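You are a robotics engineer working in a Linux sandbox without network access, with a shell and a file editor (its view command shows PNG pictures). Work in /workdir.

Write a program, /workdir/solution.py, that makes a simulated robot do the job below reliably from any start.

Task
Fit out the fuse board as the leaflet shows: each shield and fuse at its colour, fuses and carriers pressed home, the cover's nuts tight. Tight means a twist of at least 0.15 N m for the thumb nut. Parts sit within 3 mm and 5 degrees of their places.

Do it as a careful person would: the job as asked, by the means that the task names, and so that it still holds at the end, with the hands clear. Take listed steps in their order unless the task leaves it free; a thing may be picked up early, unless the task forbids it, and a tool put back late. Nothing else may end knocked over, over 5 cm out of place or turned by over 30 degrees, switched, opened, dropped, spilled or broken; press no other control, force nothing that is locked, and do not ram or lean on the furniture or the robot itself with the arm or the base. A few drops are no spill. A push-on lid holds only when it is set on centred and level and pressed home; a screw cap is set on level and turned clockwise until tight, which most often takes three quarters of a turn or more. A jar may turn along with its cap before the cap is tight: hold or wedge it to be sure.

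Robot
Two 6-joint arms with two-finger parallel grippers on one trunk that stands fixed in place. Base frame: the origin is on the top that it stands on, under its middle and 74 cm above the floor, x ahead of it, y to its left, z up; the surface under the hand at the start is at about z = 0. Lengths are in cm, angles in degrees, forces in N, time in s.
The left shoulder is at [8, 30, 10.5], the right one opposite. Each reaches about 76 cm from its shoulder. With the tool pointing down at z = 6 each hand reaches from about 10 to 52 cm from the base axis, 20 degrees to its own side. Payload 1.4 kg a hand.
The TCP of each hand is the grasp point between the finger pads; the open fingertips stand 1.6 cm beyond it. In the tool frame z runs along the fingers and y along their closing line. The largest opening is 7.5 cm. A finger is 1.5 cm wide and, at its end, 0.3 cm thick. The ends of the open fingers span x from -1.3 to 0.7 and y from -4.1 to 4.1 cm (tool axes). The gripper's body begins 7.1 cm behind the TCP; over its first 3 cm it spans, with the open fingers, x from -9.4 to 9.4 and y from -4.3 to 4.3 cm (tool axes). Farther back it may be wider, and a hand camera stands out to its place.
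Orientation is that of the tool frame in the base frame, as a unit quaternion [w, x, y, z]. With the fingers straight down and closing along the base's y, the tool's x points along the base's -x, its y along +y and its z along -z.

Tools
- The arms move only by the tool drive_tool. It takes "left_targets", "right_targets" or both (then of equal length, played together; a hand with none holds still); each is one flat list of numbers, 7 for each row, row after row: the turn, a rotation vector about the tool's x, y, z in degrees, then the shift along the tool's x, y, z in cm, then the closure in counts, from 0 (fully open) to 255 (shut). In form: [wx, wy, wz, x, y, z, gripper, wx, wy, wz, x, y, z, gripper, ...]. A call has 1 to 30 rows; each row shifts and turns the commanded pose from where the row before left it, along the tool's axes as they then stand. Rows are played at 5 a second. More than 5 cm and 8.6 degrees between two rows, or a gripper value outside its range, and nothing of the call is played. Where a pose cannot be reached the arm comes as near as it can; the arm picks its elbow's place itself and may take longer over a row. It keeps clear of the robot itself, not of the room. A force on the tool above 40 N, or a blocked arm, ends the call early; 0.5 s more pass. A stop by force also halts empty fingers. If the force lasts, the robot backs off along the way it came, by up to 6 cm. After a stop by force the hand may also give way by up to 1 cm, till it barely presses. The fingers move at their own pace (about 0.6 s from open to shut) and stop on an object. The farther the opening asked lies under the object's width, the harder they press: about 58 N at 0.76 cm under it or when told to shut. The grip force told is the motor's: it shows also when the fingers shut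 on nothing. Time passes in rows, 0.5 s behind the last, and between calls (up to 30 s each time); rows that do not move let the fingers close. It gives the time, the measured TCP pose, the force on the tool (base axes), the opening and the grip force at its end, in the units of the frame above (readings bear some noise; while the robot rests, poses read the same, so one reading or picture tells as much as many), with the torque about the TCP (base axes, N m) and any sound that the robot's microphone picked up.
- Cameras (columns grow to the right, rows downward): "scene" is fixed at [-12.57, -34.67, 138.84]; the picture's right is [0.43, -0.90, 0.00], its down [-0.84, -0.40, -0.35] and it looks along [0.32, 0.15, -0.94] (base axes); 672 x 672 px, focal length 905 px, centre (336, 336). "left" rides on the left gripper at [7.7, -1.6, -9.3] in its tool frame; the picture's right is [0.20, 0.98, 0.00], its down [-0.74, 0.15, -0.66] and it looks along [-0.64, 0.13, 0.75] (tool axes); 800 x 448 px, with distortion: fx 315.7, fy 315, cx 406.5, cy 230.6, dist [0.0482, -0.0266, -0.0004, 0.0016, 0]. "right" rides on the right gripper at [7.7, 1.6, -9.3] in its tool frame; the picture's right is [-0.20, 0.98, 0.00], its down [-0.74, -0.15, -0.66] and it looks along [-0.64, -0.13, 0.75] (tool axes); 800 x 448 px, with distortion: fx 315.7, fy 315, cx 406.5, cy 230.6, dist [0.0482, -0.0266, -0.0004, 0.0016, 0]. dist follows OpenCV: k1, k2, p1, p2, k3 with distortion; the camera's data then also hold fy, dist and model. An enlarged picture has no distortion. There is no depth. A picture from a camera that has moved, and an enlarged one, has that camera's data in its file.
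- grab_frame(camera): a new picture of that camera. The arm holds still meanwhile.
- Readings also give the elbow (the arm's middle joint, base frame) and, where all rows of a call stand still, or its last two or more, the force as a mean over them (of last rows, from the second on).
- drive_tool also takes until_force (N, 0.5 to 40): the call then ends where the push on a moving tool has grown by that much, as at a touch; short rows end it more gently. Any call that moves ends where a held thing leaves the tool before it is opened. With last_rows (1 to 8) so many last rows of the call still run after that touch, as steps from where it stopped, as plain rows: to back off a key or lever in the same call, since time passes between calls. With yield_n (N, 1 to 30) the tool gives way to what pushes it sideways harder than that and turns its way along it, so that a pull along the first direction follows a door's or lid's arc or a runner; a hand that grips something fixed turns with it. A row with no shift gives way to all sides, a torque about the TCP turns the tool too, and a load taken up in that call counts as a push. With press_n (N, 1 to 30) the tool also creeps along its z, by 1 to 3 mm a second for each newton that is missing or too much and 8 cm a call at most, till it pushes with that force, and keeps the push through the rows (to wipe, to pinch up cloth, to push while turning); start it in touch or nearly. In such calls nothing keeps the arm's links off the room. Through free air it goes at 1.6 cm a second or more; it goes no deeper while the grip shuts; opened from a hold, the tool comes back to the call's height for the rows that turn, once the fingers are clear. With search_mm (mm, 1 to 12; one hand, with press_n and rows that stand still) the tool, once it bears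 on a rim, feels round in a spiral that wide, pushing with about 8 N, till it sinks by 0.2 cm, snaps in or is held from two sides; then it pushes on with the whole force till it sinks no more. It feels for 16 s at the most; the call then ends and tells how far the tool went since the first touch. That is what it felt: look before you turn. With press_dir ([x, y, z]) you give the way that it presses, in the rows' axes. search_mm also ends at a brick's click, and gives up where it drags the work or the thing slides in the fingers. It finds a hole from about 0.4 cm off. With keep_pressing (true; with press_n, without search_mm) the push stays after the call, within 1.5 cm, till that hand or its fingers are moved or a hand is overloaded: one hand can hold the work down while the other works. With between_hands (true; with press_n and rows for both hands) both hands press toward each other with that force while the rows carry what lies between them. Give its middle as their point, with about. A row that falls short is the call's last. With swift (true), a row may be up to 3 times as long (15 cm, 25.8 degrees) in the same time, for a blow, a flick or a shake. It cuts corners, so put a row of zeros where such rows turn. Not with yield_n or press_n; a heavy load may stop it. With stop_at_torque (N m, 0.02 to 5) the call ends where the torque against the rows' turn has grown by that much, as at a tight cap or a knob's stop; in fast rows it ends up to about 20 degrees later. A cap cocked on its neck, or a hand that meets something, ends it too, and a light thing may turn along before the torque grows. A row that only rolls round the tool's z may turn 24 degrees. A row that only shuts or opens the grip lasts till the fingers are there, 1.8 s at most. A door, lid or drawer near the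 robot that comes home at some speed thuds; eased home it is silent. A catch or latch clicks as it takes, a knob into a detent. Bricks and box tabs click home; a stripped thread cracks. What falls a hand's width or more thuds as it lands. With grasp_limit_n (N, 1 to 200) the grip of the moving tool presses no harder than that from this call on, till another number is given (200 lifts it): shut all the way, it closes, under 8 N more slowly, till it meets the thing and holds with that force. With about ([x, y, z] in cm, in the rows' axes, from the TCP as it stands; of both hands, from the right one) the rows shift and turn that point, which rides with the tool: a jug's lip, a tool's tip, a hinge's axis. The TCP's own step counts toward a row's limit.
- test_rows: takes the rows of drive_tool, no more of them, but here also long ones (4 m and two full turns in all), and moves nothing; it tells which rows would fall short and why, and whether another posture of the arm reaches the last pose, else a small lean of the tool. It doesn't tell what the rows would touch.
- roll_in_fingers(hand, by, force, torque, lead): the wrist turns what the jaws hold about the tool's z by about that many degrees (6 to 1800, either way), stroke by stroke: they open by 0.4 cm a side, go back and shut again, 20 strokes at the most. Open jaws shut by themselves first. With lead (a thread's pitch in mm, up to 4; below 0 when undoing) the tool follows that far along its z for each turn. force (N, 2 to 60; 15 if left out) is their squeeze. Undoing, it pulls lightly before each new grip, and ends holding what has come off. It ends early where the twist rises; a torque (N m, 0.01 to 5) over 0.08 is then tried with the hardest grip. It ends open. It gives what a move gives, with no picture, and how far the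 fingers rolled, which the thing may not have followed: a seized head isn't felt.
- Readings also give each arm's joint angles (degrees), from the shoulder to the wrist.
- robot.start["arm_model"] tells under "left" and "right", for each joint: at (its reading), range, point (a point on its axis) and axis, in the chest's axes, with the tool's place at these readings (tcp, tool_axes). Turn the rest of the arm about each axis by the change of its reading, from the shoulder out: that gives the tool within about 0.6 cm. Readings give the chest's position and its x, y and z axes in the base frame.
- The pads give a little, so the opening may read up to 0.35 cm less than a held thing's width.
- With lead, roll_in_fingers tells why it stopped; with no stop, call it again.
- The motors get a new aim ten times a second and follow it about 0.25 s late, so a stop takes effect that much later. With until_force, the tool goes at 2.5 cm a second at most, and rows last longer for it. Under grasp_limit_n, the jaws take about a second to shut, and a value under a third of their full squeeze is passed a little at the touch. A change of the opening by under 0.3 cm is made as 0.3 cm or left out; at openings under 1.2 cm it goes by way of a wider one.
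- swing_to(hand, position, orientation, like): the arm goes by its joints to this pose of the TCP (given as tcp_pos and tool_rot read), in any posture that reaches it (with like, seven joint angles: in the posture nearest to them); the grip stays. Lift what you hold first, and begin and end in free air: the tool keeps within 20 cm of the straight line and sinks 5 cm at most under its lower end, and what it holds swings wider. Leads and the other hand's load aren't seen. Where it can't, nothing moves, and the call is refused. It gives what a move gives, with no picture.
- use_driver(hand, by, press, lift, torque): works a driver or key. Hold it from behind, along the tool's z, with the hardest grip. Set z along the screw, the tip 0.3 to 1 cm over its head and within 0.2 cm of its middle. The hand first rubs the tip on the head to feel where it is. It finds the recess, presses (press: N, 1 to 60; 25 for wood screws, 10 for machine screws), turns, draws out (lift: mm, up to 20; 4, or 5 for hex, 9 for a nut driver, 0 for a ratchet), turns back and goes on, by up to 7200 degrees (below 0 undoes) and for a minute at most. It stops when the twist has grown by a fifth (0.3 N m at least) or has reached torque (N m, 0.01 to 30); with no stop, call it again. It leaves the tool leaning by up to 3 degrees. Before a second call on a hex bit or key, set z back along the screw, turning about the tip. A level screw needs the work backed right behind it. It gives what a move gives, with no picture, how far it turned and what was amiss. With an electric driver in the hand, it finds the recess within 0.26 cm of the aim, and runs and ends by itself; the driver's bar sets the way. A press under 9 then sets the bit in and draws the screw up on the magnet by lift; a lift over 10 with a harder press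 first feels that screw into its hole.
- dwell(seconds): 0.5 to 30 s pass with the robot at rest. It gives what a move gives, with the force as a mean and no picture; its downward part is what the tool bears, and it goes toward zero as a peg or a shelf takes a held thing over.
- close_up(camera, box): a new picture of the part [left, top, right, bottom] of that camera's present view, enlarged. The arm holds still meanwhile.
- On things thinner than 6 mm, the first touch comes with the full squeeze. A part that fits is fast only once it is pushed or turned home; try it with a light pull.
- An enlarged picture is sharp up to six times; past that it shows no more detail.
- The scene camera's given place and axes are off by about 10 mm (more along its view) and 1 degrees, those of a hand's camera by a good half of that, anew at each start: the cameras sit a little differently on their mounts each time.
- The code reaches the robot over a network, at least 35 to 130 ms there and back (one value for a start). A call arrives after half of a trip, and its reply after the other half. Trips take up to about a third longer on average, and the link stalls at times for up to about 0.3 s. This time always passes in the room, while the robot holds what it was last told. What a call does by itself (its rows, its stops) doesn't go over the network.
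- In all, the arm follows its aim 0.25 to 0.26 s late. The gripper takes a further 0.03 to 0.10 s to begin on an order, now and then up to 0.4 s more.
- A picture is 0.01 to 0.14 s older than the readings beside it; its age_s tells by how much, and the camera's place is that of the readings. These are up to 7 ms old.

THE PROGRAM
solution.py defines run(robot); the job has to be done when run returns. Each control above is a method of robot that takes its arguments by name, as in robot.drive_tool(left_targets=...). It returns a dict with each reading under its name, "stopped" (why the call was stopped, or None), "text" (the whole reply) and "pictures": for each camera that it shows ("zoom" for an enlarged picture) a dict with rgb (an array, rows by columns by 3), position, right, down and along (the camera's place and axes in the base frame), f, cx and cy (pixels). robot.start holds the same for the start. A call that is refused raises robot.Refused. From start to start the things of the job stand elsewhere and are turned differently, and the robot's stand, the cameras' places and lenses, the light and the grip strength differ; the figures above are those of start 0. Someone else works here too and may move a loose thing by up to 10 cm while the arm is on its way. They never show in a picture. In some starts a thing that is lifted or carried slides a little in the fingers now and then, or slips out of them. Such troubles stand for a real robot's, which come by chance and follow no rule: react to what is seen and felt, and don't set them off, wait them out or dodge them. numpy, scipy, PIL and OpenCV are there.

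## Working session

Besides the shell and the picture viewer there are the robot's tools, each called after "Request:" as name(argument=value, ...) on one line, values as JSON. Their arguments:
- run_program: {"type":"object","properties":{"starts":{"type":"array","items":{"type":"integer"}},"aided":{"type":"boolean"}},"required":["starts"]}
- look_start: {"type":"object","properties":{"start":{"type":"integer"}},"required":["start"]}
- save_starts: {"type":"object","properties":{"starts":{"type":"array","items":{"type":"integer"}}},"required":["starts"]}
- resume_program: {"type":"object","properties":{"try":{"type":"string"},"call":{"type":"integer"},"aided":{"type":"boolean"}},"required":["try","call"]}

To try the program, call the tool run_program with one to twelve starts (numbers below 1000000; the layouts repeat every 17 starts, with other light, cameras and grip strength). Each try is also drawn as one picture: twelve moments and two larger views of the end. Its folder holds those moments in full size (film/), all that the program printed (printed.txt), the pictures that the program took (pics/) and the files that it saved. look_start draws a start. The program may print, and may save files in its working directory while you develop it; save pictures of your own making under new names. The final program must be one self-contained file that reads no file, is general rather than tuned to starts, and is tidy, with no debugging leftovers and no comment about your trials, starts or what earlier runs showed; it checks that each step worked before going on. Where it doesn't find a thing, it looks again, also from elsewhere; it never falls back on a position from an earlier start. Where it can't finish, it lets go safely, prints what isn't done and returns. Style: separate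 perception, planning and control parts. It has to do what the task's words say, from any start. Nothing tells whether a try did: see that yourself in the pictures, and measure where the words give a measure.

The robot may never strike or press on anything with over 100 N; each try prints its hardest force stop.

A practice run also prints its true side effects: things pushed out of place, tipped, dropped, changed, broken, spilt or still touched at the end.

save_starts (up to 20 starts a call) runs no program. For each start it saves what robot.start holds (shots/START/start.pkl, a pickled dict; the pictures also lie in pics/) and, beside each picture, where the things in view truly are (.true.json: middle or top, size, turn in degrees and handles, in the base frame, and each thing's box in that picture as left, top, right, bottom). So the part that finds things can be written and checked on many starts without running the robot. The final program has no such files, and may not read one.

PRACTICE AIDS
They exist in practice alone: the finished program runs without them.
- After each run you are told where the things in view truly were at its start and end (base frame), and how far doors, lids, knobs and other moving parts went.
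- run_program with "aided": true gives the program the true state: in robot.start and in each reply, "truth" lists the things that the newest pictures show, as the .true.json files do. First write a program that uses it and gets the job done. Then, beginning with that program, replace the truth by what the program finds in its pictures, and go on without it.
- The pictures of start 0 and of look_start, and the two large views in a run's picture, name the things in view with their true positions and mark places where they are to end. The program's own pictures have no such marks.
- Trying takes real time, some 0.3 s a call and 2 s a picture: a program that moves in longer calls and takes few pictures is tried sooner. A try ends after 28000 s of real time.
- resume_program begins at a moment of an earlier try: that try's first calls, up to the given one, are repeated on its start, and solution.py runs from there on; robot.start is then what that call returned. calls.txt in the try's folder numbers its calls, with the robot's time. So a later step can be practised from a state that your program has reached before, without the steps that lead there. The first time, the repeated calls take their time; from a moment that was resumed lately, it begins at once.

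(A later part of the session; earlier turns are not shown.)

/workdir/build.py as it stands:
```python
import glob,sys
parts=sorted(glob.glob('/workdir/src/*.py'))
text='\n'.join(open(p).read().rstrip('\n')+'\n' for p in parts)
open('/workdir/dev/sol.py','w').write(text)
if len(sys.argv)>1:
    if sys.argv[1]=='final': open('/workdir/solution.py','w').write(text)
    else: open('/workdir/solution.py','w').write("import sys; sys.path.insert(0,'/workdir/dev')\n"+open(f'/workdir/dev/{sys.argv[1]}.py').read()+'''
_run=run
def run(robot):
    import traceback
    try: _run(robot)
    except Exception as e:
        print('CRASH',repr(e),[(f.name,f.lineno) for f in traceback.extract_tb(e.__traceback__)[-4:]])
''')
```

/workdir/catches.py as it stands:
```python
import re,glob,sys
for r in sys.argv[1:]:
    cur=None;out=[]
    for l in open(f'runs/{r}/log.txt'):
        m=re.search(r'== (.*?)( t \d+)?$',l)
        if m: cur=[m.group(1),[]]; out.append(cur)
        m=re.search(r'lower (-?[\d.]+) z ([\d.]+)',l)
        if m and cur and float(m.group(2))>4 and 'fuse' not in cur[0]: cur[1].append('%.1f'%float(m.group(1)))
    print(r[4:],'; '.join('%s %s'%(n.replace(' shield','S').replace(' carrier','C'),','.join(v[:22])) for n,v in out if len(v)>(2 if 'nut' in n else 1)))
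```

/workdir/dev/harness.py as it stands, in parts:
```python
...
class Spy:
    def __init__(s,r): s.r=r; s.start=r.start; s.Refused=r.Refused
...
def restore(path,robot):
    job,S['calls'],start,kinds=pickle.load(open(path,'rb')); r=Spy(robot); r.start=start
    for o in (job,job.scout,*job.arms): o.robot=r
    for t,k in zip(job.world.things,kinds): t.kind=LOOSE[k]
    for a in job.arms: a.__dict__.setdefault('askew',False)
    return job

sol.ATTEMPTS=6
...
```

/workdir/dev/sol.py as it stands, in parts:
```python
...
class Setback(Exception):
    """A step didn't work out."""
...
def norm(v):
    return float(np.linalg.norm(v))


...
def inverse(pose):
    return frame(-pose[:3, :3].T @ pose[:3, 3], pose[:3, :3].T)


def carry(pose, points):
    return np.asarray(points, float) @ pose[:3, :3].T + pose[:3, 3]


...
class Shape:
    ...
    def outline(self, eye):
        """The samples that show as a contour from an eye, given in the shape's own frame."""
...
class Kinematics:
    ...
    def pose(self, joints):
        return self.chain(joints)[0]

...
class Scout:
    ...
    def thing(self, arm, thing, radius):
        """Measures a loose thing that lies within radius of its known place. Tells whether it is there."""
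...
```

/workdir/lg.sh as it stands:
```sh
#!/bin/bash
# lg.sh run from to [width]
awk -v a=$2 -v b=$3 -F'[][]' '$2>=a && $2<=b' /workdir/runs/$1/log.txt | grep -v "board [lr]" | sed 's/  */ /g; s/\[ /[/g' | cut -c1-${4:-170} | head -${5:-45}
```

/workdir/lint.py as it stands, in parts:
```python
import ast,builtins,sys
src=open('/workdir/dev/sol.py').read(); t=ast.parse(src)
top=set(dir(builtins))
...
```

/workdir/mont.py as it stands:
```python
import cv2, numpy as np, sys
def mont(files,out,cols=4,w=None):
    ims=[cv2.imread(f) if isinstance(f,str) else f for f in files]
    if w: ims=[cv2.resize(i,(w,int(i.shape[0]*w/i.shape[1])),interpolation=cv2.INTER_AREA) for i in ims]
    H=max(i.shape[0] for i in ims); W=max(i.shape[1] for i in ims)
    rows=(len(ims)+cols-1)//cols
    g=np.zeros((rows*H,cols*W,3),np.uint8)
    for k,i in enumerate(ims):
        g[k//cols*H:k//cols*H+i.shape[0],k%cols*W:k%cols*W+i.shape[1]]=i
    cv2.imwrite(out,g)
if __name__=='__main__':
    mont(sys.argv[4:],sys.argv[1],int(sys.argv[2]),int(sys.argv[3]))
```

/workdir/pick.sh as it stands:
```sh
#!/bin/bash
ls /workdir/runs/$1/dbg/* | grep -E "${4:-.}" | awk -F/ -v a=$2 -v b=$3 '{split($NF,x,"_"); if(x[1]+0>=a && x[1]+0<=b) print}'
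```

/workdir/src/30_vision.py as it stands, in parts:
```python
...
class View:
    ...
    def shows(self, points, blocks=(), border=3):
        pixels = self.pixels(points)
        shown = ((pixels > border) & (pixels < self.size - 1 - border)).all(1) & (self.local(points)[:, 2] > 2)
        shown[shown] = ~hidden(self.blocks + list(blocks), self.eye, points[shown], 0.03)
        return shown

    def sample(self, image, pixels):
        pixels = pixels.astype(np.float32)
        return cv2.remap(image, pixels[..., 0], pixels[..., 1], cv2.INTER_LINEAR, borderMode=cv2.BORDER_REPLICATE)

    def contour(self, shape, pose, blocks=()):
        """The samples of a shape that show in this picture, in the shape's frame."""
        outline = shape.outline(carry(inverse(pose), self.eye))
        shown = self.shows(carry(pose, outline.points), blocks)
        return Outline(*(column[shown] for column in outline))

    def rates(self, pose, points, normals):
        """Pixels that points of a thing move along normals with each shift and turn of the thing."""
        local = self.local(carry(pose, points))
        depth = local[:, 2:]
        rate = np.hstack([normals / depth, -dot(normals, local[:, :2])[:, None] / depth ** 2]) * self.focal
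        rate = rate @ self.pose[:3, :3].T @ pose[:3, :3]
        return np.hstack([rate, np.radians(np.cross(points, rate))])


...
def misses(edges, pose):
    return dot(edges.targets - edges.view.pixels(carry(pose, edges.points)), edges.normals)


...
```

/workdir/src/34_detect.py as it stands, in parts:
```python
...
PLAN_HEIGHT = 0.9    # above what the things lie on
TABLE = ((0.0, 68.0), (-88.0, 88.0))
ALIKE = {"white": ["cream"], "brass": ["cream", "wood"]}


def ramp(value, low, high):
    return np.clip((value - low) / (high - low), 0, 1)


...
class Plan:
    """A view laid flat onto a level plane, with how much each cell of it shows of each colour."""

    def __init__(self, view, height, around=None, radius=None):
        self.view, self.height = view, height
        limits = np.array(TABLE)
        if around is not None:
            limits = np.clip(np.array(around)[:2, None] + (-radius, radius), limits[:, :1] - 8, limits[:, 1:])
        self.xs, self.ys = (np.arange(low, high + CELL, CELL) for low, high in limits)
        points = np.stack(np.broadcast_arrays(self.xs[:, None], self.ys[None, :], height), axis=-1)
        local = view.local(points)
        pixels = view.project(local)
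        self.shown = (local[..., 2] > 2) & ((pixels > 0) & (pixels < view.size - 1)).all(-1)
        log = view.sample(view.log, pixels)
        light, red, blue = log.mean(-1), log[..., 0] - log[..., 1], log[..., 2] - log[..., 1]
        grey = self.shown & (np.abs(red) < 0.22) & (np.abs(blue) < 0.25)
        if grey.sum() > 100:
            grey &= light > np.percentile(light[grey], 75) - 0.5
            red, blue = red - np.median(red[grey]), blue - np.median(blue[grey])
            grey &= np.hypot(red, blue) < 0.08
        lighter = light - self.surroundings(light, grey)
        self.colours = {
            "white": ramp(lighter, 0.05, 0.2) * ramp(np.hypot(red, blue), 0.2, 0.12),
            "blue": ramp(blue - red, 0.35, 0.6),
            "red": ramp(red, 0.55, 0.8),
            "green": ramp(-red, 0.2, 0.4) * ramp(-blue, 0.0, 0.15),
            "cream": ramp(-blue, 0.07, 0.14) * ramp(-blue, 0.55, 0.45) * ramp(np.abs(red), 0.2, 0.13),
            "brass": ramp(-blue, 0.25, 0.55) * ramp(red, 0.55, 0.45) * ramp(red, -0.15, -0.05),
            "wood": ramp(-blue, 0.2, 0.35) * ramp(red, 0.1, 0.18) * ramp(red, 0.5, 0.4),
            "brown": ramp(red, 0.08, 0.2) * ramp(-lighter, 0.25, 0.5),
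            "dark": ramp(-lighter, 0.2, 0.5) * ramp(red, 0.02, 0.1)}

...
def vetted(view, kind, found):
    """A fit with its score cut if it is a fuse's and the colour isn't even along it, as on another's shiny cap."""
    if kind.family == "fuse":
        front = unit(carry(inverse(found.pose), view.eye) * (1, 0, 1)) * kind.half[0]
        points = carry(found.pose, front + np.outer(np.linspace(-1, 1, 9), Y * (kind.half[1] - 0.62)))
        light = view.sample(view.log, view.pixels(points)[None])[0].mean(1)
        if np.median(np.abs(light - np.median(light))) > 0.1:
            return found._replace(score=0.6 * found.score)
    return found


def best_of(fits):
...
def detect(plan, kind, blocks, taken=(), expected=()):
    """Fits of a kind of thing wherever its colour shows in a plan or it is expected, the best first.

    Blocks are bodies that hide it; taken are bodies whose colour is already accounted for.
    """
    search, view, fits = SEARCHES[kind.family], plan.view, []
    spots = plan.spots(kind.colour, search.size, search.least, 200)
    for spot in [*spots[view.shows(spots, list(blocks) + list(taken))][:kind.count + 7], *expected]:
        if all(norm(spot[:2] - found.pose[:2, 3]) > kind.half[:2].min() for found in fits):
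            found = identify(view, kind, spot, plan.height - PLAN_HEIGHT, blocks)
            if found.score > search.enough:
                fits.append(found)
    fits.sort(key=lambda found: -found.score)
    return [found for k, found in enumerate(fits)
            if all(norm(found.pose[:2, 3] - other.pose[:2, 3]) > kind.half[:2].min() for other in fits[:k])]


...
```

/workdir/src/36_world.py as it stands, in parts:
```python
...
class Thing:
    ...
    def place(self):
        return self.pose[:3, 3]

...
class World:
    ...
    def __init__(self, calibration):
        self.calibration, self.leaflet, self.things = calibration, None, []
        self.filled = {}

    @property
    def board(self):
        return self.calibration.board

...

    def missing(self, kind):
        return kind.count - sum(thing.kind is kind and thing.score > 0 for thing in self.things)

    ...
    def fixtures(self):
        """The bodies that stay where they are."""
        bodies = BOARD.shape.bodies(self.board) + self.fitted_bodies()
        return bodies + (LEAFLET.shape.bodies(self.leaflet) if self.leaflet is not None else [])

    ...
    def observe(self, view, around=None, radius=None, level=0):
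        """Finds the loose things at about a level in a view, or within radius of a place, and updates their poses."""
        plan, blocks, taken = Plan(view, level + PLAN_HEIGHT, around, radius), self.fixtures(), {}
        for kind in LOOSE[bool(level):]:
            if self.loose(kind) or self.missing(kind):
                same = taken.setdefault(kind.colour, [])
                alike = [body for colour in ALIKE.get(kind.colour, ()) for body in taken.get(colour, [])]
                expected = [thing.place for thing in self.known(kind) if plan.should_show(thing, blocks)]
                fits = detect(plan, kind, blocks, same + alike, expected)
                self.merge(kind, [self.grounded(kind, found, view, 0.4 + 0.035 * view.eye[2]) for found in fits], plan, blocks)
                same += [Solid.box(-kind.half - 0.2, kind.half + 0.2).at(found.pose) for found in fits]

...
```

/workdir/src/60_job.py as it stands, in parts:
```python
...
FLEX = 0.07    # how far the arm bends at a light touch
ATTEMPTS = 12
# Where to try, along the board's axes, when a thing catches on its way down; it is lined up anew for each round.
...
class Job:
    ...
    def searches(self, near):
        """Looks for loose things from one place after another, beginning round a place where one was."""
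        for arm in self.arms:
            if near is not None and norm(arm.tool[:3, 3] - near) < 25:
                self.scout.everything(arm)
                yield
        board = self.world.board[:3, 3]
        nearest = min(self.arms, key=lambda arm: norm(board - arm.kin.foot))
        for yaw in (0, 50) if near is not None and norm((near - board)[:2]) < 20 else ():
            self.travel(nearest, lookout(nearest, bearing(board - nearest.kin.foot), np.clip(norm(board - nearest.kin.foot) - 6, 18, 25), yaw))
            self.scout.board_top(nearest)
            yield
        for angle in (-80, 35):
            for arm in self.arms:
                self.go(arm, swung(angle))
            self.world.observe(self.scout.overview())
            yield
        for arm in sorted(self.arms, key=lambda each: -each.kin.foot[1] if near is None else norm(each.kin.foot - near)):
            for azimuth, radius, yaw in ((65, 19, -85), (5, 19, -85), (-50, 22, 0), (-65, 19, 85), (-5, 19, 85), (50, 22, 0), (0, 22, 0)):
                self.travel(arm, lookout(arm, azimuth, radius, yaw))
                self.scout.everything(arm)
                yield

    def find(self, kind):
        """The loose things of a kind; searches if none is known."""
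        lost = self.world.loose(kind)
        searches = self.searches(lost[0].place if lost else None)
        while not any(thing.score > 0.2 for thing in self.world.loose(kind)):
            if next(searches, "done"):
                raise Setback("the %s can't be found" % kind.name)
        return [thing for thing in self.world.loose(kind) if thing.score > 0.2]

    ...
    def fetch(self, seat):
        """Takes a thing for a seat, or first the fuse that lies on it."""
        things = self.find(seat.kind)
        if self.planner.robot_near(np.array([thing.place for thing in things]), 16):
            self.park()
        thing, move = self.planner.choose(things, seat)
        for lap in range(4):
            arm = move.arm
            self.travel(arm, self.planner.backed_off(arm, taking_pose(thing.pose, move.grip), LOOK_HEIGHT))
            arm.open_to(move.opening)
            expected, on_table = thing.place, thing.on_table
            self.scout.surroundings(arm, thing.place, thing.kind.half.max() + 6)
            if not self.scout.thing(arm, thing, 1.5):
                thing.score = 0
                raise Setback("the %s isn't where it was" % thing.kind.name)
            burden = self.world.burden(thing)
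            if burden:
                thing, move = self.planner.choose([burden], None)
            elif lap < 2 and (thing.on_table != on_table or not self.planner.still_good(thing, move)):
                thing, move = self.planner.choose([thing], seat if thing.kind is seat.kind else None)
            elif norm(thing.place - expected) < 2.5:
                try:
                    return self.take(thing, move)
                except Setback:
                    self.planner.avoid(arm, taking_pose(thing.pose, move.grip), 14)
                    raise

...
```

```bash
cd /workdir && python3 - <<'E'
import sys
sys.path.insert(0,'/workdir/dev'); from ed import *
sub('src/34_detect.py',"TABLE = ((0.0, 68.0), (-88.0, 88.0))\n","TABLE = ((0.0, 68.0), (-88.0, 88.0))\nTABLE_REACH = 63    # how far the table goes on to either side of the board\n")
sub('src/34_detect.py',"def __init__(self, view, height, around=None, radius=None):","def __init__(self, view, height, around=None, radius=None, board=None):")
sub('src/34_detect.py',"""        log = view.sample(view.log, pixels)
        light, red""","""        if board is not None:
            self.shown &= np.abs(self.ys - board[1, 3]) < TABLE_REACH
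        log = view.sample(view.log, pixels)
        light, red""")
sub('src/34_detect.py',"""            if found.score > search.enough:
                fits.append(found)
""","""            found = found._replace(score=found.score * ramp(view.share(kind.shape, found.pose, blocks), 0.1, 0.4))
            if found.score > search.enough:
                fits.append(found)
""")
sub('src/30_vision.py',"""    def rates(self, pose""","""    def share(self, shape, pose, blocks):
        \"\"\"How much of a shape's contour shows.\"\"\"
        whole = shape.outline(carry(inverse(pose), self.eye))
        return len(self.contour(shape, pose, blocks).index) / max(len(whole.index), 1)

    def rates(self, pose""")
sub('src/36_world.py',"""        self.filled = {}
""","""        self.filled, self.misses = {}, []
""")
sub('src/36_world.py',"""    def missing(self, kind):""","""    def miss(self, thing):
        \"\"\"Notes that a close look didn't show a thing where it was taken to be.\"\"\"
        thing.score = 0
        self.misses.append((thing.kind, thing.place.copy()))

    def false_alarm(self, kind, found):
        return sum(other is kind and norm(place - found.pose[:3, 3]) < 3 for other, place in self.misses) > 1

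    def missing(self, kind):""")
sub('src/36_world.py',"Plan(view, level + PLAN_HEIGHT, around, radius), self.fixtures(), {}","Plan(view, level + PLAN_HEIGHT, around, radius, self.board), self.fixtures(), {}")
sub('src/36_world.py',"""                fits = detect(plan, kind, blocks, same + alike, expected)
""","""                fits = detect(plan, kind, blocks, same + alike, expected)
                fits = [found for found in fits if not self.false_alarm(kind, found)]
""")
sub('src/60_job.py',"""                thing.score = 0
                raise Setback("the %s isn't where it was" % thing.kind.name)""","""                self.world.miss(thing)
                raise Setback("the %s isn't where it was" % thing.kind.name)""")
sub('src/60_job.py',"""            if next(searches, "done"):
""","""            if next(searches, "done"):
                self.world.misses.clear()
""")
sub('src/60_job.py',"for angle in (-80, 35):","for angle in (-80, 35, -25):")
sub('src/60_job.py',"key=lambda each: -each.kin.foot[1] if near is None else norm(each.kin.foot - near)):","key=lambda each: norm(each.kin.foot - (board if near is None else near))):")
sub('src/60_job.py',"ATTEMPTS = 12","ATTEMPTS = 16")
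sub('dev/harness.py',"""    for a in job.arms: a.__dict__.setdefault('askew',False)
""","""    for a in job.arms: a.__dict__.setdefault('askew',False)
    job.world.misses=[]
""")
E
python3 lint.py; ./lg.sh 058_start95 921 1010 170 40 | grep -v "observe [0-9.]*s $"; ./lg.sh 058_start87 55 100 170 20;  ./lg.sh 058_start92 0 60 400 20 | grep known
```

```text
[921] choose carrier [13.05 -46.96 1.59] right cost 0.3 open 6.2 skew 0 lean 0 direct
[925] thing r 0.92 [13.37 -47.14 2.01] slope 1.2 yaw 80.8 carrier -> [13.36 -47.1 1.95] 0 81 0.92
[926] choose carrier [13.36 -47.1 1.95] right cost 0.3 open 6.2 skew 0 lean 0 direct
[929] thing r 0.92 [13.36 -47.09 1.95] slope 1.2 yaw 80.8 carrier -> [13.35 -47.05 1.89] 0 81 0.92
[932] thing r 0.96 [13.31 -47.01 1.83] slope 1.0 yaw 80.8 carrier -> [13.3 -46.99 1.81] 0 81 0.96
[934] thing r 0.96 [13.3 -47.01 1.81] slope 0.9 yaw 80.7 carrier -> [13.29 -46.99 1.78] 0 81 0.96
[938] shut z 3.57 F [-0.27 0.59 0.05] w 4.59
[940] held r 0.89 [13.38 -47.07 4.12] slope 1.3 yaw 80.9 grip [-0.23 0.02 1.82 0.81 0.32 -179.87] w 4.59
[946] held r 0.75 [33.03 -34.92 10.42] slope 7.0 yaw 92.8 grip [-0.19 -0.02 1.65 -5.14 -3.56 -178.17] w 4.59
[952] held r 0.81 [33.27 -35.04 10.01] slope 5.2 yaw 89.2 grip [-0.27 0.03 1.79 1.64 0.28 -179.85] w 4.59
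[958] held r 0.63 [33.2 -34.61 10.34] slope 43.6 yaw 91.6 grip [-0.27 0.04 1.78 1.2 0.66 -179.97] w 4.59
[969] lower 2.24 z 10.64 F [-0.4 -0.7 4.3] w 4.59
[974] held r 0.62 [33.04 -34.6 10.42] slope 43.5 yaw 92.1 grip [-0.26 0.03 1.8 -1.21 -0.69 179.99] w 4.59
[986] lower 2.18 z 10.64 F [1.7 -1.1 7.5] w 4.59
[993] lower 2.21 z 10.66 F [-0.6 -1.9 6.4] w 4.59
[1000] lower 2.21 z 10.66 F [0.3 -1. 4.6] w 4.59
[1007] lower 2.19 z 10.64 F [0.7 0.1 7. ] w 4.59
[56] observe 18.2s rest [21.6, 22.3, 1.2] 0.95; cover [36.1, -30.0, 2.6] 0.68; carrier [24.4, -32.8, 1.6] 0.97; carrier [11.1, -7.2, 1.6] 0.96; carrier [29.7, -35.8, 1.6]
[56] observe 9.9s 
[56] known [('rest', [21.6, 22.3, 1.2], np.float64(0.95)), ('cover', [36.0, -30.0, 2.6], np.float64(0.84)), ('carrier', [24.4, -32.8, 1.6], np.float64(0.97)), ('carrier',
[56] checkpoint survey
[56] == white shield t 74
[56] choose white shield [51.02 22.69 0.5 ] left cost 1.0 open 6.9 skew 0 lean 15 direct
[59] observe 0.8s white fuse [48.4, 23.2, 1.9] 0.71
[60] thing l 0.97 [50.95 22.21 0.03] slope 0.8 yaw 102.5 white shield -> [51.03 22.21 0.5 ] 0 103 0.97
[60] choose white fuse [48.44 23.16 1.9 ] left cost 0.8 open 2.2 skew 0 lean 9 relay
[65] observe 0.3s white fuse [48.4, 23.2, 1.9] 0.20
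[66] thing l 0.97 [51.12 22.19 0.34] slope 0.5 yaw 102.5 white shield -> [51.14 22.19 0.42] 0 102 0.97
[67] thing l 0.64 [48.89 22.15 2.2 ] slope 40.6 yaw 15.8 white fuse -> [48.89 22.15 2.2 ] 41 17 0.64
[69] thing l 0.97 [51.09 22.04 0.46] slope 0.5 yaw 102.4 white shield -> [51.1 22.04 0.48] 0 102 0.97
[70] thing l 0.62 [48.86 22.12 2.01] slope 40.1 yaw 18.8 white fuse -> [48.89 22.15 2.2 ] 41 17 0.64
[70] !! Trying again: the white fuse has gone
[71] choose white shield [51.1 22.04 0.48] left cost 1.5 open 6.9 skew 0 lean 20 direct
[75] observe 0.4s 
[76] thing l 0.97 [51.04 22.17 0.51] slope 0.2 yaw 102.5 white shield -> [51.05 22.17 0.51] 0 102 0.97
[78] thing l 0.97 [51.06 22.19 0.65] slope 0.2 yaw 102.4 white shield -> [51.07 22.21 0.6 ] 0 102 0.97
[80] thing l 0.97 [51.03 22.24 0.44] slope 0.3 yaw 102.3 white shield -> [51.06 22.25 0.48] 0 102 0.97
[56] known [('rest', [12.5, -11.7, 1.2], np.float64(0.95)), ('cover', [34.6, -61.1, 2.6], np.float64(0.87)), ('carrier', [15.6, -53.1, 1.6], np.float64(0.85)), ('carrier', [17.1, -61.3, 1.6], np.float64(0.87)), ('white shield', [28.5, -10.2, 0.5], np.float64(0.97)), ('blue shield', [34.5, -12.7, 0.5], np.float64(0.91)), ('red shield', [49.2, 4.9, 0.5], np.float64(0.96)), ('green shield', [38.1, -5
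```

```bash
cd /workdir && python3 mont.py v/a.png 3 520 $(./pick.sh 058_start87 59 59) $(./pick.sh 058_start87 67 67) $(./pick.sh 058_start87 70 70) $(./pick.sh 058_start95 952 958 held) $(./pick.sh 058_start95 974 974 held); grep -h "thing . .*white fuse" runs/05*/log.txt | sed 's/  */ /g' | awk '{print $4, $(NF-2), $NF}' | tr '\n' ';'
```

```text
0.64 41 0.64;0.62 41 0.64;0.93 0 0.91;0.95 0 0.93;0.89 0 0.73;0.89 0 0.82;0.95 0 0.92;0.95 0 0.95;0.88 0 0.86;0.88 0 0.86;0.96 0 0.96;0.95 0 0.95;0.95 0 0.93;0.95 0 0.93;0.87 0 0.77;0.95 0 0.87;0.81 0 0.80;
```

View /workdir/v/a.png

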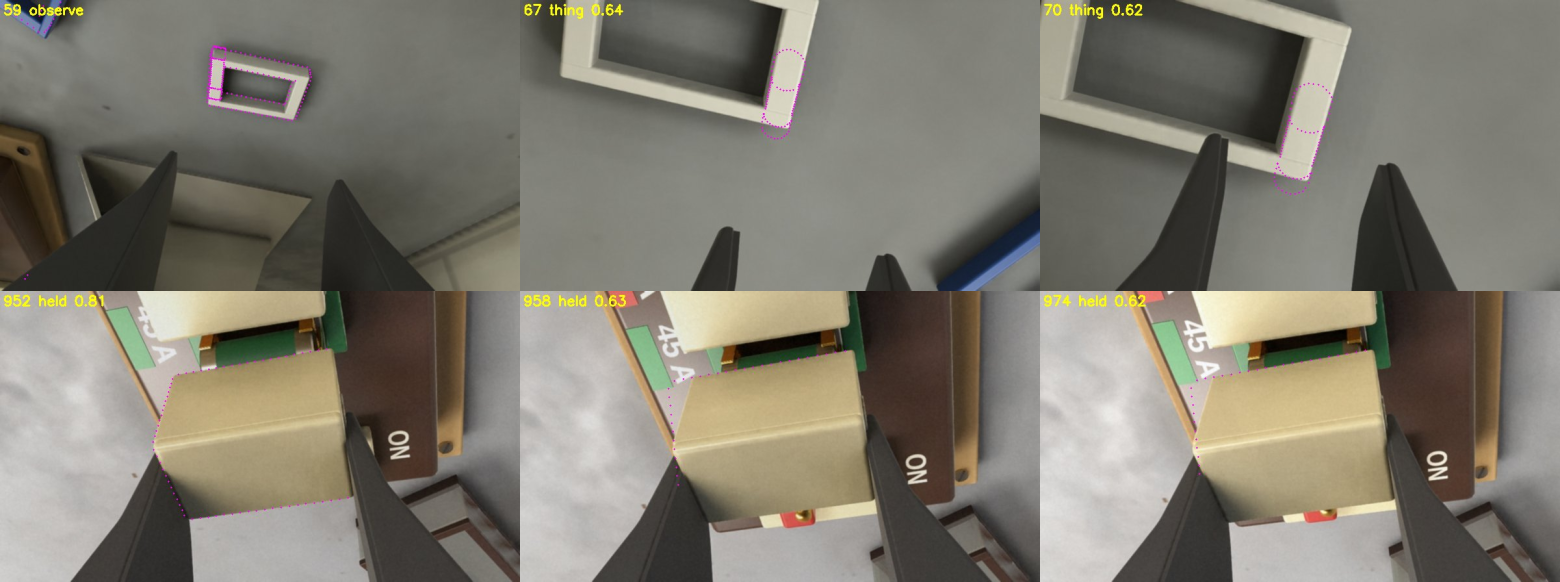

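```bash
cd /workdir && python3 - <<'E'
import sys
sys.path.insert(0,'/workdir/dev'); from ed import *
sub('src/34_detect.py',"""    \"\"\"A fit with its score cut if it is a fuse's and the colour isn't even along it, as on another's shiny cap.\"\"\"""",
"""    \"\"\"A fuse's fit with its score cut where it may be something else: another's shiny cap, or a white shield's wall.\"\"\"""")
sub('src/34_detect.py',"""            return found._replace(score=0.6 * found.score)
""","""            return found._replace(score=0.6 * found.score)
        if kind.colour == "white" and found.pose[2, 3] > 1.0:
            return found._replace(score=0.88 * found.score)
""")
E
python3 lint.py; python3 build.py e_full
```

```text
(no output)
```

Request:
run_program(starts=[97,98,101,109,103,108,110,100], aided=true)

```text
start 97: the program ran to its end; ended at 2000 s after 1547 calls; force stops 0; side effects: none; picture: runs/059_start97/film.png
truly, at the start (base frame, cm): white fuse shield middle [45.9, 29.0, 0.5], turned 134.0 degrees; blue fuse shield middle [40.8, 16.8, 0.5], turned -113.0 degrees; red fuse shield middle [38.4, 40.8, 0.5], turned -106.0 degrees; green fuse shield middle [41.6, 22.6, 0.5], turned -95.0 degrees; fuse cover middle [48.1, -30.6, 2.6], turned -10.0 degrees; white cartridge fuse middle [45.1, 35.9, 0.3], turned -157.0 degrees; blue cartridge fuse middle [28.6, 17.8, 0.5], turned -24.0 degrees; red cartridge fuse middle [39.9, 30.5, 0.6], turned 38.0 degrees; green cartridge fuse middle [22.7, 22.4, 2.1], turned -91.0 degrees; fuse carrier middle [31.5, -24.5, 1.6], turned -95.0 degrees; fuse carrier middle [12.2, -18.3, 1.6], turned -158.0 degrees; fuse carrier middle [29.9, -37.0, 1.6], turned -87.0 degrees; fuse carrier middle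 [17.1, -44.5, 1.6], turned -84.0 degrees; thumb nut middle [21.6, 36.1, 0.7], turned 68.0 degrees; fuse rest middle [22.8, 24.2, 1.2], turned -91.0 degrees; fuse board leaflet middle [63.7, 1.4, 13.3], turned -84.0 degrees
truly, at the end (base frame, cm): white fuse shield middle [32.6, 5.1, 4.7], turned 90.0 degrees; blue fuse shield middle [32.5, 1.6, 4.7], turned 90.0 degrees; red fuse shield middle [32.5, -1.6, 4.7], turned 90.0 degrees; green fuse shield middle [32.6, -5.1, 4.7], turned -90.0 degrees; fuse cover middle [32.6, -0.1, 8.3], turned -90.0 degrees; white cartridge fuse middle [32.5, 5.1, 6.5], turned 90.0 degrees; red cartridge fuse middle [32.5, -1.7, 6.8], turned 90.0 degrees; fuse carrier middle [32.5, 1.7, 6.8], turned -90.0 degrees; fuse carrier middle [32.5, -5.1, 6.8], turned -90.0 degrees; fuse carrier middle [32.5, 5.1, 6.8], turned 90.0 degrees; fuse carrier middle [32.5, -1.7, 6.8], turned 90.0 degrees; thumb nut middle [32.5, 8.3, 9.8], turned 58.0 degrees; thumb nut middle [32.5, -8.3, 9.8], turned -45.0 degrees; fuse rest middle [22.7, 24.3, 1.2], turned -92.0 degrees
2 setbacks; [1547] !! The fuse board is fitted out.

start 98: the program ran to its end; ended at 1954 s after 1434 calls; force stops 0; side effects: none; picture: runs/059_start98/film.png
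truly, at the start (base frame, cm): white fuse shield middle [34.3, -2.3, 0.5], turned 114.0 degrees; blue fuse shield middle [38.8, -13.6, 0.5], turned -92.0 degrees; red fuse shield middle [44.2, 5.6, 0.5], turned -83.0 degrees; green fuse shield middle [43.0, -3.3, 0.5], turned 97.0 degrees; fuse cover middle [34.9, -62.8, 2.6], turned -91.0 degrees; white cartridge fuse middle [41.7, -8.2, 0.3], turned 40.0 degrees; blue cartridge fuse middle [11.5, -7.9, 0.5], turned 126.0 degrees; red cartridge fuse middle [21.2, 8.4, 0.6], turned 73.0 degrees; green cartridge fuse middle [31.4, -8.0, 0.8], turned -23.0 degrees; fuse carrier middle [12.4, -43.4, 1.6], turned -162.0 degrees; fuse carrier middle [17.8, -54.8, 1.6], turned -13.0 degrees; fuse carrier middle [24.3, -58.7, 1.6], turned -12.0 degrees; fuse carrier middle [26.5, -73.0, 1.6], turned 113.0 degrees; thumb nut middle [33.1, 22.3, 0.7], turned 140.0 degrees; thumb nut middle [18.4, 13.0, 0.7], turned 28.0 degrees; fuse board leaflet middle [58.6, -38.3, 13.3], turned -107.0 degrees
truly, at the end (base frame, cm): blue fuse shield middle [32.5, -28.3, 4.7], turned 90.0 degrees; red fuse shield middle [32.5, -31.7, 4.7], turned -91.0 degrees; green fuse shield middle [32.5, -35.1, 4.7], turned -90.0 degrees; fuse cover middle [32.5, -30.0, 8.3], turned -90.0 degrees; fuse carrier middle [32.5, -24.9, 6.8], turned 90.0 degrees; fuse carrier middle [32.5, -28.3, 6.8], turned -90.0 degrees; fuse carrier middle [32.5, -31.7, 6.8], turned -90.0 degrees; fuse carrier middle [32.5, -35.1, 6.8], turned 90.0 degrees; thumb nut middle [32.5, -38.3, 9.8], turned 137.0 degrees; thumb nut middle [32.5, -21.7, 9.8], turned -64.0 degrees
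2 setbacks; [1434] !! The fuse board is fitted out.

start 101: the program ran to its end; ended at 661 s after 545 calls; force stops 0; side effects: none; picture: runs/059_start101/film.png
truly, at the start (base frame, cm): white fuse shield middle [51.6, 3.0, 0.5], turned 85.0 degrees; blue fuse shield middle [37.9, -13.6, 0.5], turned -110.0 degrees; red fuse shield middle [36.1, 13.2, 0.5], turned -10.0 degrees; green fuse shield middle [38.1, -3.8, 0.5], turned -77.0 degrees; fuse cover middle [55.1, -55.4, 2.6], turned -18.0 degrees; white cartridge fuse middle [30.8, 0.4, 0.3], turned 161.0 degrees; blue cartridge fuse middle [17.0, -20.5, 0.5], turned -32.0 degrees; red cartridge fuse middle [13.7, -0.2, 0.6], turned -37.0 degrees; green cartridge fuse middle [32.1, -1.9, 0.8], turned -22.0 degrees; fuse carrier middle [11.8, -46.1, 1.6], turned 88.0 degrees; fuse carrier middle [34.6, -53.8, 1.6], turned 104.0 degrees; fuse carrier middle [41.4, -53.2, 1.6], turned -18.0 degrees; fuse carrier middle [8.0, -59.8, 1.6], turned -144.0 degrees; thumb nut middle [38.7, 20.2, 0.7], turned 167.0 degrees; thumb nut middle [16.6, 15.2, 0.7], turned 16.0 degrees; fuse board leaflet middle [52.9, -23.2, 13.3], turned -89.0 degrees
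truly, at the end (base frame, cm): white fuse shield middle [32.4, -24.9, 4.7], turned 90.0 degrees; blue fuse shield middle [32.6, -28.3, 4.7], turned 90.0 degrees; red fuse shield middle [32.5, -31.6, 4.7], turned 90.0 degrees; green fuse shield middle [32.4, -35.0, 4.7], turned 90.0 degrees; fuse cover middle [55.1, -55.4, 2.6], turned -18.0 degrees; white cartridge fuse middle [32.4, -24.9, 6.5], turned -89.0 degrees; blue cartridge fuse middle [17.0, -20.5, 0.5], turned -32.0 degrees; red cartridge fuse middle [13.7, -0.2, 0.6], turned -37.0 degrees; green cartridge fuse middle [32.1, -1.9, 0.8], turned -22.0 degrees; fuse carrier middle [11.8, -46.1, 1.6], turned 88.0 degrees; fuse carrier middle [34.6, -53.8, 1.6], turned 104.0 degrees; fuse carrier middle [41.4, -53.2, 1.6], turned -18.0 degrees; fuse carrier middle [8.0, -59.8, 1.6], turned -144.0 degrees; thumb nut middle [38.7, 20.2, 0.7], turned 167.0 degrees
7 setbacks; [545] !! Not done: white fuse, blue fuse, red fuse, green fuse, white carrier, blue carrier, red carrier, green carrier, cover, left nut, right nut

start 109: the program ran to its end; ended at 1919 s after 1408 calls; force stops 0; side effects: none; picture: runs/059_start109/film.png
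truly, at the start (base frame, cm): white fuse shield middle [29.6, -10.3, 0.5], turned -88.0 degrees; blue fuse shield middle [35.6, -12.9, 0.5], turned -174.0 degrees; red fuse shield middle [50.3, 4.7, 0.5], turned -128.0 degrees; green fuse shield middle [39.2, -5.3, 0.5], turned -109.0 degrees; fuse cover middle [35.5, -61.5, 2.6], turned -102.0 degrees; white cartridge fuse middle [6.7, -8.3, 0.3], turned 19.0 degrees; blue cartridge fuse middle [17.7, -12.8, 0.5], turned 22.0 degrees; red cartridge fuse middle [20.0, 7.4, 0.6], turned 9.0 degrees; green cartridge fuse middle [17.3, -8.3, 0.8], turned 16.0 degrees; fuse carrier middle [12.4, -46.0, 1.6], turned 5.0 degrees; fuse carrier middle [4.2, -53.3, 1.6], turned 67.0 degrees; fuse carrier middle [16.5, -53.2, 1.6], turned -53.0 degrees; fuse carrier middle [17.9, -61.5, 1.6], turned 36.0 degrees; thumb nut middle [24.5, -2.8, 0.7], turned 148.0 degrees; thumb nut middle [27.6, 2.8, 0.7], turned -81.0 degrees; fuse board leaflet middle [58.7, -28.0, 13.3], turned -106.0 degrees
truly, at the end (base frame, cm): red fuse shield middle [32.6, -31.6, 4.7], turned -90.0 degrees; green fuse shield middle [32.6, -35.1, 4.7], turned 90.0 degrees; fuse cover middle [32.6, -30.0, 8.3], turned -90.0 degrees; fuse carrier middle [32.5, -28.3, 6.8], turned 90.0 degrees; fuse carrier middle [32.5, -24.9, 6.8], turned 90.0 degrees; fuse carrier middle [32.5, -31.7, 6.8], turned -90.0 degrees; fuse carrier middle [32.5, -35.1, 6.8], turned -90.0 degrees; thumb nut middle [32.5, -38.3, 9.8], turned 129.0 degrees; thumb nut middle [32.5, -21.7, 9.8], turned -30.0 degrees; fuse rest middle [13.4, -12.0, 1.2], turned -74.0 degrees
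0 setbacks; [1408] !! The fuse board is fitted out.

start 103: the program ran to its end; ended at 2065 s after 1581 calls; force stops 0; side effects: none; picture: runs/059_start103/film.png
truly, at the start (base frame, cm): white fuse shield middle [42.6, 10.2, 0.5], turned -86.0 degrees; blue fuse shield middle [34.9, -2.0, 0.5], turned 43.0 degrees; red fuse shield middle [50.5, 12.5, 0.5], turned -61.0 degrees; green fuse shield middle [33.3, 6.9, 0.5], turned -78.0 degrees; fuse cover middle [46.2, -58.4, 2.6], turned 81.0 degrees; white cartridge fuse middle [41.5, 3.0, 0.3], turned -107.0 degrees; blue cartridge fuse middle [13.8, -1.8, 0.5], turned 152.0 degrees; red cartridge fuse middle [34.3, 15.0, 0.6], turned -24.0 degrees; green cartridge fuse middle [17.9, 7.2, 0.8], turned 84.0 degrees; fuse carrier middle [19.4, -34.0, 1.6], turned -138.0 degrees; fuse carrier middle [22.1, -51.1, 1.6], turned 168.0 degrees; fuse carrier middle [29.5, -49.5, 1.6], turned -128.0 degrees; fuse carrier middle [14.8, -59.7, 1.6], turned -39.0 degrees; thumb nut middle [42.1, 26.5, 0.7], turned 63.0 degrees; thumb nut middle [10.6, 14.1, 0.7], turned 119.0 degrees; fuse board leaflet middle [62.6, -23.6, 13.3], turned -80.0 degrees
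truly, at the end (base frame, cm): white fuse shield middle [32.5, -14.9, 4.7], turned -90.0 degrees; red fuse shield middle [32.5, -21.7, 4.7], turned -90.0 degrees; green fuse shield middle [32.4, -25.1, 4.7], turned 90.0 degrees; fuse cover middle [32.6, -20.0, 8.3], turned 90.0 degrees; white cartridge fuse middle [32.5, -14.9, 6.4], turned -90.0 degrees; fuse carrier middle [32.5, -14.9, 6.8], turned -90.0 degrees; fuse carrier middle [32.5, -21.7, 6.8], turned 90.0 degrees; fuse carrier middle [32.5, -18.3, 6.8], turned 90.0 degrees; fuse carrier middle [32.5, -25.1, 6.8], turned -90.0 degrees; thumb nut middle [32.5, -28.3, 9.8], turned -65.0 degrees; thumb nut middle [32.5, -11.7, 9.8], turned -146.0 degrees
0 setbacks; [1581] !! The fuse board is fitted out.

start 108: the program ran to its end; ended at 2309 s after 1668 calls; force stops 0; side effects: none; picture: runs/059_start108/film.png
truly, at the start (base frame, cm): white fuse shield middle [50.1, 15.2, 0.5], turned -68.0 degrees; blue fuse shield middle [44.6, 1.8, 0.5], turned -57.0 degrees; red fuse shield middle [48.4, 21.8, 0.5], turned -75.0 degrees; green fuse shield middle [37.2, 11.3, 0.5], turned -101.0 degrees; fuse cover middle [36.7, -43.3, 2.6], turned 91.0 degrees; white cartridge fuse middle [14.0, -1.4, 0.3], turned -25.0 degrees; blue cartridge fuse middle [21.0, -4.9, 0.5], turned -61.0 degrees; red cartridge fuse middle [31.1, 14.2, 0.6], turned 95.0 degrees; green cartridge fuse middle [30.2, 9.7, 1.4], turned -96.0 degrees; fuse carrier middle [19.4, -11.3, 1.6], turned 149.0 degrees; fuse carrier middle [20.9, -35.2, 1.6], turned 37.0 degrees; fuse carrier middle [27.4, -43.0, 1.6], turned -35.0 degrees; fuse carrier middle [12.7, -48.5, 1.6], turned 27.0 degrees; thumb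 nut middle [29.7, 27.1, 0.7], turned 83.0 degrees; thumb nut middle [17.2, 30.2, 0.7], turned -15.0 degrees; fuse rest middle [26.0, 15.0, 1.2], turned -90.0 degrees
truly, at the end (base frame, cm): white fuse shield middle [32.5, -4.9, 4.7], turned -90.0 degrees; blue fuse shield middle [32.5, -8.3, 4.7], turned -90.0 degrees; red fuse shield middle [32.5, -11.7, 4.7], turned -90.0 degrees; green fuse shield middle [32.5, -15.1, 4.7], turned -90.0 degrees; fuse cover middle [32.6, -10.0, 8.3], turned 90.0 degrees; fuse carrier middle [32.5, -8.3, 6.8], turned 90.0 degrees; fuse carrier middle [32.5, -4.9, 6.8], turned 90.0 degrees; fuse carrier middle [32.5, -11.7, 6.8], turned 90.0 degrees; fuse carrier middle [32.5, -15.1, 6.8], turned 90.0 degrees; thumb nut middle [32.5, -1.7, 9.8], turned -64.0 degrees; thumb nut middle [32.5, -18.3, 9.8], turned 162.0 degrees; fuse rest middle [26.0, 15.0, 1.2], turned -90.0 degrees
1 setbacks; [1668] !! The fuse board is fitted out.

start 110: the program ran to its end; ended at 2162 s after 1611 calls; force stops 0; side effects: none; picture: runs/059_start110/film.png
truly, at the start (base frame, cm): white fuse shield middle [37.3, 28.9, 0.5], turned -93.0 degrees; blue fuse shield middle [34.8, 17.7, 0.5], turned -4.0 degrees; red fuse shield middle [48.9, 38.5, 0.5], turned 80.0 degrees; green fuse shield middle [44.0, 24.8, 0.5], turned -176.0 degrees; fuse cover middle [30.5, -33.4, 2.6], turned -88.0 degrees; blue cartridge fuse middle [16.4, 13.0, 1.1], turned -45.0 degrees; red cartridge fuse middle [24.0, 28.3, 1.2], turned -30.0 degrees; green cartridge fuse middle [32.3, 23.5, 0.8], turned -107.0 degrees; fuse carrier middle [18.9, -11.2, 1.6], turned -116.0 degrees; fuse carrier middle [21.2, -18.1, 1.6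], turned 180.0 degrees; fuse carrier middle [22.1, -36.4, 1.6], turned -126.0 degrees; fuse carrier middle [14.5, -45.6, 1.6], turned -7.0 degrees; thumb nut middle [33.6, 51.0, 0.7], turned 85.0 degrees; fuse rest middle [21.8, 19.7, 1.2], turned -117.0 degrees; fuse board leaflet middle [57.4, -3.7, 13.3], turned -82.0 degrees
truly, at the end (base frame, cm): white fuse shield middle [32.4, 5.1, 4.7], turned 90.0 degrees; blue fuse shield middle [32.5, 1.7, 4.7], turned -90.0 degrees; red fuse shield middle [32.5, -1.7, 4.7], turned -90.0 degrees; green fuse shield middle [32.5, -5.0, 4.7], turned 90.0 degrees; fuse cover middle [32.6, -0.1, 8.3], turned -90.0 degrees; fuse carrier middle [32.5, 5.1, 6.8], turned -90.0 degrees; fuse carrier middle [32.5, 1.7, 6.8], turned -90.0 degrees; fuse carrier middle [32.5, -1.7, 6.8], turned -90.0 degrees; fuse carrier middle [32.5, -5.1, 6.8], turned 90.0 degrees; thumb nut middle [32.5, 8.3, 9.8], turned -122.0 degrees; thumb nut middle [32.5, -8.3, 9.8], turned -175.0 degrees; fuse rest middle [21.8, 19.7, 1.2], turned -117.0 degrees
2 setbacks; [1611] !! The fuse board is fitted out.

start 100: the program ran to its end; ended at 2070 s after 1772 calls; force stops 1, the hardest at 40 N; side effects: none; picture: runs/059_start100/film.png
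truly, at the start (base frame, cm): white fuse shield middle [44.7, 56.2, 0.5], turned -86.0 degrees; blue fuse shield middle [48.4, 41.3, 0.5], turned -132.0 degrees; red fuse shield middle [49.8, 74.4, 0.5], turned -4.0 degrees; green fuse shield middle [36.2, 59.1, 0.5], turned -58.0 degrees; fuse cover middle [47.4, 1.8, 2.6], turned 128.0 degrees; white cartridge fuse middle [34.6, 57.0, 1.3], turned -137.0 degrees; blue cartridge fuse middle [37.9, 47.4, 0.5], turned 126.0 degrees; red cartridge fuse middle [20.7, 64.8, 0.6], turned -124.0 degrees; green cartridge fuse middle [25.3, 53.1, 0.8], turned -166.0 degrees; fuse carrier middle [14.0, 25.0, 1.6], turned 38.0 degrees; fuse carrier middle [17.1, 7.2, 1.6], turned -135.0 degrees; fuse carrier middle [32.8, 4.9, 1.6], turned -126.0 degrees; fuse carrier middle [10.1, 3.3, 1.6], turned 28.0 degrees; thumb nut middle [37.8, 67.4, 0.7], turned -38.0 degrees; thumb nut middle [12.6, 59.8, 0.7], turned -70.0 degrees; fuse rest middle [21.0, 53.9, 1.2], turned -71.0 degrees
truly, at the end (base frame, cm): white fuse shield middle [32.5, 35.2, 4.7], turned -90.0 degrees; blue fuse shield middle [32.5, 31.7, 4.7], turned 90.0 degrees; red fuse shield middle [32.5, 28.2, 4.7], turned 90.0 degrees; green fuse shield middle [32.5, 24.9, 4.7], turned 90.0 degrees; fuse cover middle [32.5, 30.1, 8.3], turned 90.0 degrees; white cartridge fuse middle [32.5, 35.1, 6.5], turned 90.0 degrees; blue cartridge fuse middle [32.5, 31.7, 6.7], turned -90.0 degrees; red cartridge fuse middle [32.5, 28.3, 6.8], turned 90.0 degrees; green cartridge fuse middle [32.4, 24.9, 7.0], turned 90.0 degrees; fuse carrier middle [32.5, 24.9, 6.8], turned 90.0 degrees; fuse carrier middle [32.5, 35.1, 6.8], turned 90.0 degrees; fuse carrier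 middle [32.5, 31.7, 6.8], turned 90.0 degrees; fuse carrier middle [32.5, 28.3, 6.8], turned 90.0 degrees; thumb nut middle [32.5, 38.3, 9.8], turned -97.0 degrees; thumb nut middle [12.5, 60.3, 1.1], turned -16.0 degrees; fuse rest middle [20.7, 53.9, 1.2], turned -73.0 degrees
9 setbacks; [1772] !! Not done: right nut
```

```bash
cd /workdir; for r in runs/059_*; do echo $r; grep -h '!!' $r/log.txt | cut -c1-130 | head -14; done; python3 catches.py $(cd runs; ls -d 059_*)
```

```text
runs/059_start100
[69] !! Trying again: the left arm stopped: stopped in row 5 (left hand): the force on the tool passed its limit at 40 N (the read
[1148] !! Trying again: the fingers didn't get hold of the nut
[1154] !! Trying again: the nut isn't where it was
[1376] !! Trying again: the nut isn't where it was
[1445] !! Trying again: the nut isn't where it was
[1562] !! Trying again: no hand can take the nut
[1637] !! Trying again: the nut isn't where it was
[1754] !! Trying again: no hand can take the nut
[1771] !! Trying again: the nut isn't where it was
[1771] !! Stopped: the right nut couldn't be fitted
[1772] !! Not done: right nut
runs/059_start101
[149] !! Trying again: the fingers didn't get hold of the blue shield
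[329] !! Trying again: the white fuse isn't where it was
[341] !! Trying again: the white fuse isn't where it was
[350] !! Trying again: the white fuse isn't where it was
[503] !! Trying again: the white fuse isn't home
[518] !! Trying again: the fingers didn't get hold of the white fuse
[542] !! Trying again: the fingers didn't get hold of the white fuse
[542] !! Stopped: the white fuse couldn't be fitted
[545] !! Not done: white fuse, blue fuse, red fuse, green fuse, white carrier, blue carrier, red carrier, green carrier, cover, le
runs/059_start103
[1581] !! The fuse board is fitted out.
runs/059_start108
[157] !! Trying again: the red fuse isn't where it was
[1668] !! The fuse board is fitted out.
runs/059_start109
[1408] !! The fuse board is fitted out.
runs/059_start110
[65] !! Trying again: the white fuse isn't where it was
[523] !! Trying again: the red fuse has gone
[1611] !! The fuse board is fitted out.
runs/059_start97
[62] !! Trying again: the white shield has gone
[757] !! Trying again: the right arm can't reach along a line
[1547] !! The fuse board is fitted out.
runs/059_start98
[272] !! Trying again: the fingers didn't get hold of the white fuse
[401] !! Trying again: the right arm stopped: stopped in row 3 (right hand): the held thing left the tool; the commanded pose is n
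[1434] !! The fuse board is fitted out.
start100 greenS 3.0,2.9,3.0,3.0,3.0,3.1,0.1
start101 
start103 greenS 3.0,2.9,3.0,2.9,3.0,3.0,3.0,0.0; blueC 0.9,0.9,0.8
start108 greenS 3.0,0.2; blueC 0.9,0.7; greenC 2.2,2.2,2.2,2.2,0.7; left nut 1.0,0.5,0.3
start109 greenC 2.2,2.2,2.1,0.8; cover 1.5,0.1
start110 greenC 2.2,2.1,2.2,0.8; left nut 1.1,0.7,0.1
start97 whiteC 0.8,0.8; redC 0.9,0.7; greenC 2.1,0.7; left nut 0.7,0.5,0.2
start98 greenC 2.2,2.2,0.8
```

```bash
cd /workdir && ./lg.sh 059_start100 56 90 190 22; echo; ./lg.sh 059_start100 1135 1160 170 20; python3 mont.py v/a.png 3 520 $(./pick.sh 059_start100 59 69) $(./pick.sh 059_start100 1140 1154)
```

```text
[56] observe 18.2s cover [46.7, 1.8, 2.6] 0.94; carrier [32.2, 4.8, 1.6] 0.93; carrier [16.5, 7.0, 1.6] 0.87; carrier [9.4, 3.1, 1.6] 0.86; white shield [43.8, 56.2, 0.5] 0.96; blue shield [
[56] observe 8.3s rest [20.1, 53.8, 1.4] 0.97; nut [11.6, 59.6, 0.7] 0.92; red fuse [19.7, 64.7, 0.6] 0.93
[56] known [('cover', [46.7, 1.8, 2.6], np.float64(0.94)), ('carrier', [32.2, 4.8, 1.6], np.float64(0.93)), ('carrier', [16.5, 7.0, 1.6], np.float64(0.87)), ('carrier', [9.4, 3.1, 1.6], np.f
[56] checkpoint survey
[56] == white shield t 79
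[56] choose white shield [43.84 56.19 0.5 ] left cost 0.4 open 6.9 skew 0 lean 5 direct
[59] observe 0.5s 
[60] thing l 0.97 [44.3 56. 0.98] slope 0.7 yaw 94.1 white shield -> [44.21 55.96 0.5 ] 0 94 0.97
[62] thing l 0.95 [44.25 55.86 0.48] slope 0.4 yaw 94.0 white shield -> [44.24 55.88 0.48] 0 94 0.95
[64] thing l 0.93 [44.27 55.9 0.53] slope 0.3 yaw 93.9 white shield -> [44.25 55.91 0.5 ] 0 94 0.93
[66] thing l 0.95 [44.25 55.93 0.47] slope 0.4 yaw 94.1 white shield -> [44.23 55.95 0.48] 0 94 0.95
[68] thing l 0.94 [44.22 55.92 0.44] slope 0.4 yaw 94.0 white shield -> [44.22 55.94 0.46] 0 94 0.94
[69] .. drive_tool sound: None stopped: stopped in row 5 (left hand): the force on the tool passed its limit at 40 N (the readings are from after the stop); the commanded pose is now the mea
[69] !! Trying again: the left arm stopped: stopped in row 5 (left hand): the force on the tool passed its limit at 40 N (the readings are from after the stop); the commanded pose is now the
[71] choose white shield [44.22 55.94 0.46] left cost 1.7 open 6.9 skew 0 lean 20 direct
[74] observe 0.7s 
[75] thing l 0.94 [44.13 55.98 0.47] slope 0.4 yaw 94.0 white shield -> [44.14 55.97 0.47] 0 94 0.94
[77] thing l 0.95 [44.14 55.95 0.51] slope 0.5 yaw 94.2 white shield -> [44.15 55.92 0.5 ] 0 94 0.95
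[79] thing l 0.94 [44.17 55.97 0.43] slope 0.5 yaw 94.2 white shield -> [44.18 55.96 0.45] 0 94 0.94
[81] thing l 0.92 [44.18 55.92 0.46] slope 0.4 yaw 94.1 white shield -> [44.19 55.92 0.47] 0 94 0.92
[85] shut z 1.88 F [0.6 0.31 -0.03] w 5.19
[87] held l 0.92 [44.15 55.88 2.43] slope 0.2 yaw 93.6 grip [-0.58 -0.02 1.39 -0.43 -19.96 -0.65] w 5.19

[1136] thing l 0.94 [11.98 60.02 0.83] slope 1.4 yaw 2.8 nut -> [12.04 59.99 0.7 ] 0 3 0.94
[1138] thing l 0.94 [11.97 59.99 0.85] slope 1.4 yaw 2.7 nut -> [12.04 59.96 0.7 ] 0 3 0.94
[1140] thing l 0.94 [11.99 59.98 0.8 ] slope 1.3 yaw 2.5 nut -> [12.04 59.96 0.7 ] 0 3 0.94
[1142] thing l 0.95 [11.97 59.96 0.78] slope 1.1 yaw 2.7 nut -> [12.01 59.94 0.7 ] 0 3 0.95
[1146] shut z 2.26 F [0.02 -0.35 -0.44] w 1.39
[1148] !! Trying again: the fingers didn't get hold of the nut
[1149] choose nut [12.01 59.94 0.7 ] left cost 0.3 open 3.7 skew 0 lean 0 direct
[1153] observe 0.1s 
[1154] thing l 0.37 [12. 60.16 0.37] slope 2.0 yaw 2.8 nut -> [12.01 59.94 0.7 ] 0 3 0.95
[1154] !! Trying again: the nut isn't where it was
[1155] choose nut [37.31 67.82 0.7 ] left cost 1.0 open 3.7 skew 0 lean 0 direct
[1158] observe 0.0s 
[1159] thing l 0.93 [37.4 67.61 0.37] slope 1.0 yaw -13.9 nut -> [37.32 67.68 0.7 ] 0 -14 0.93
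```

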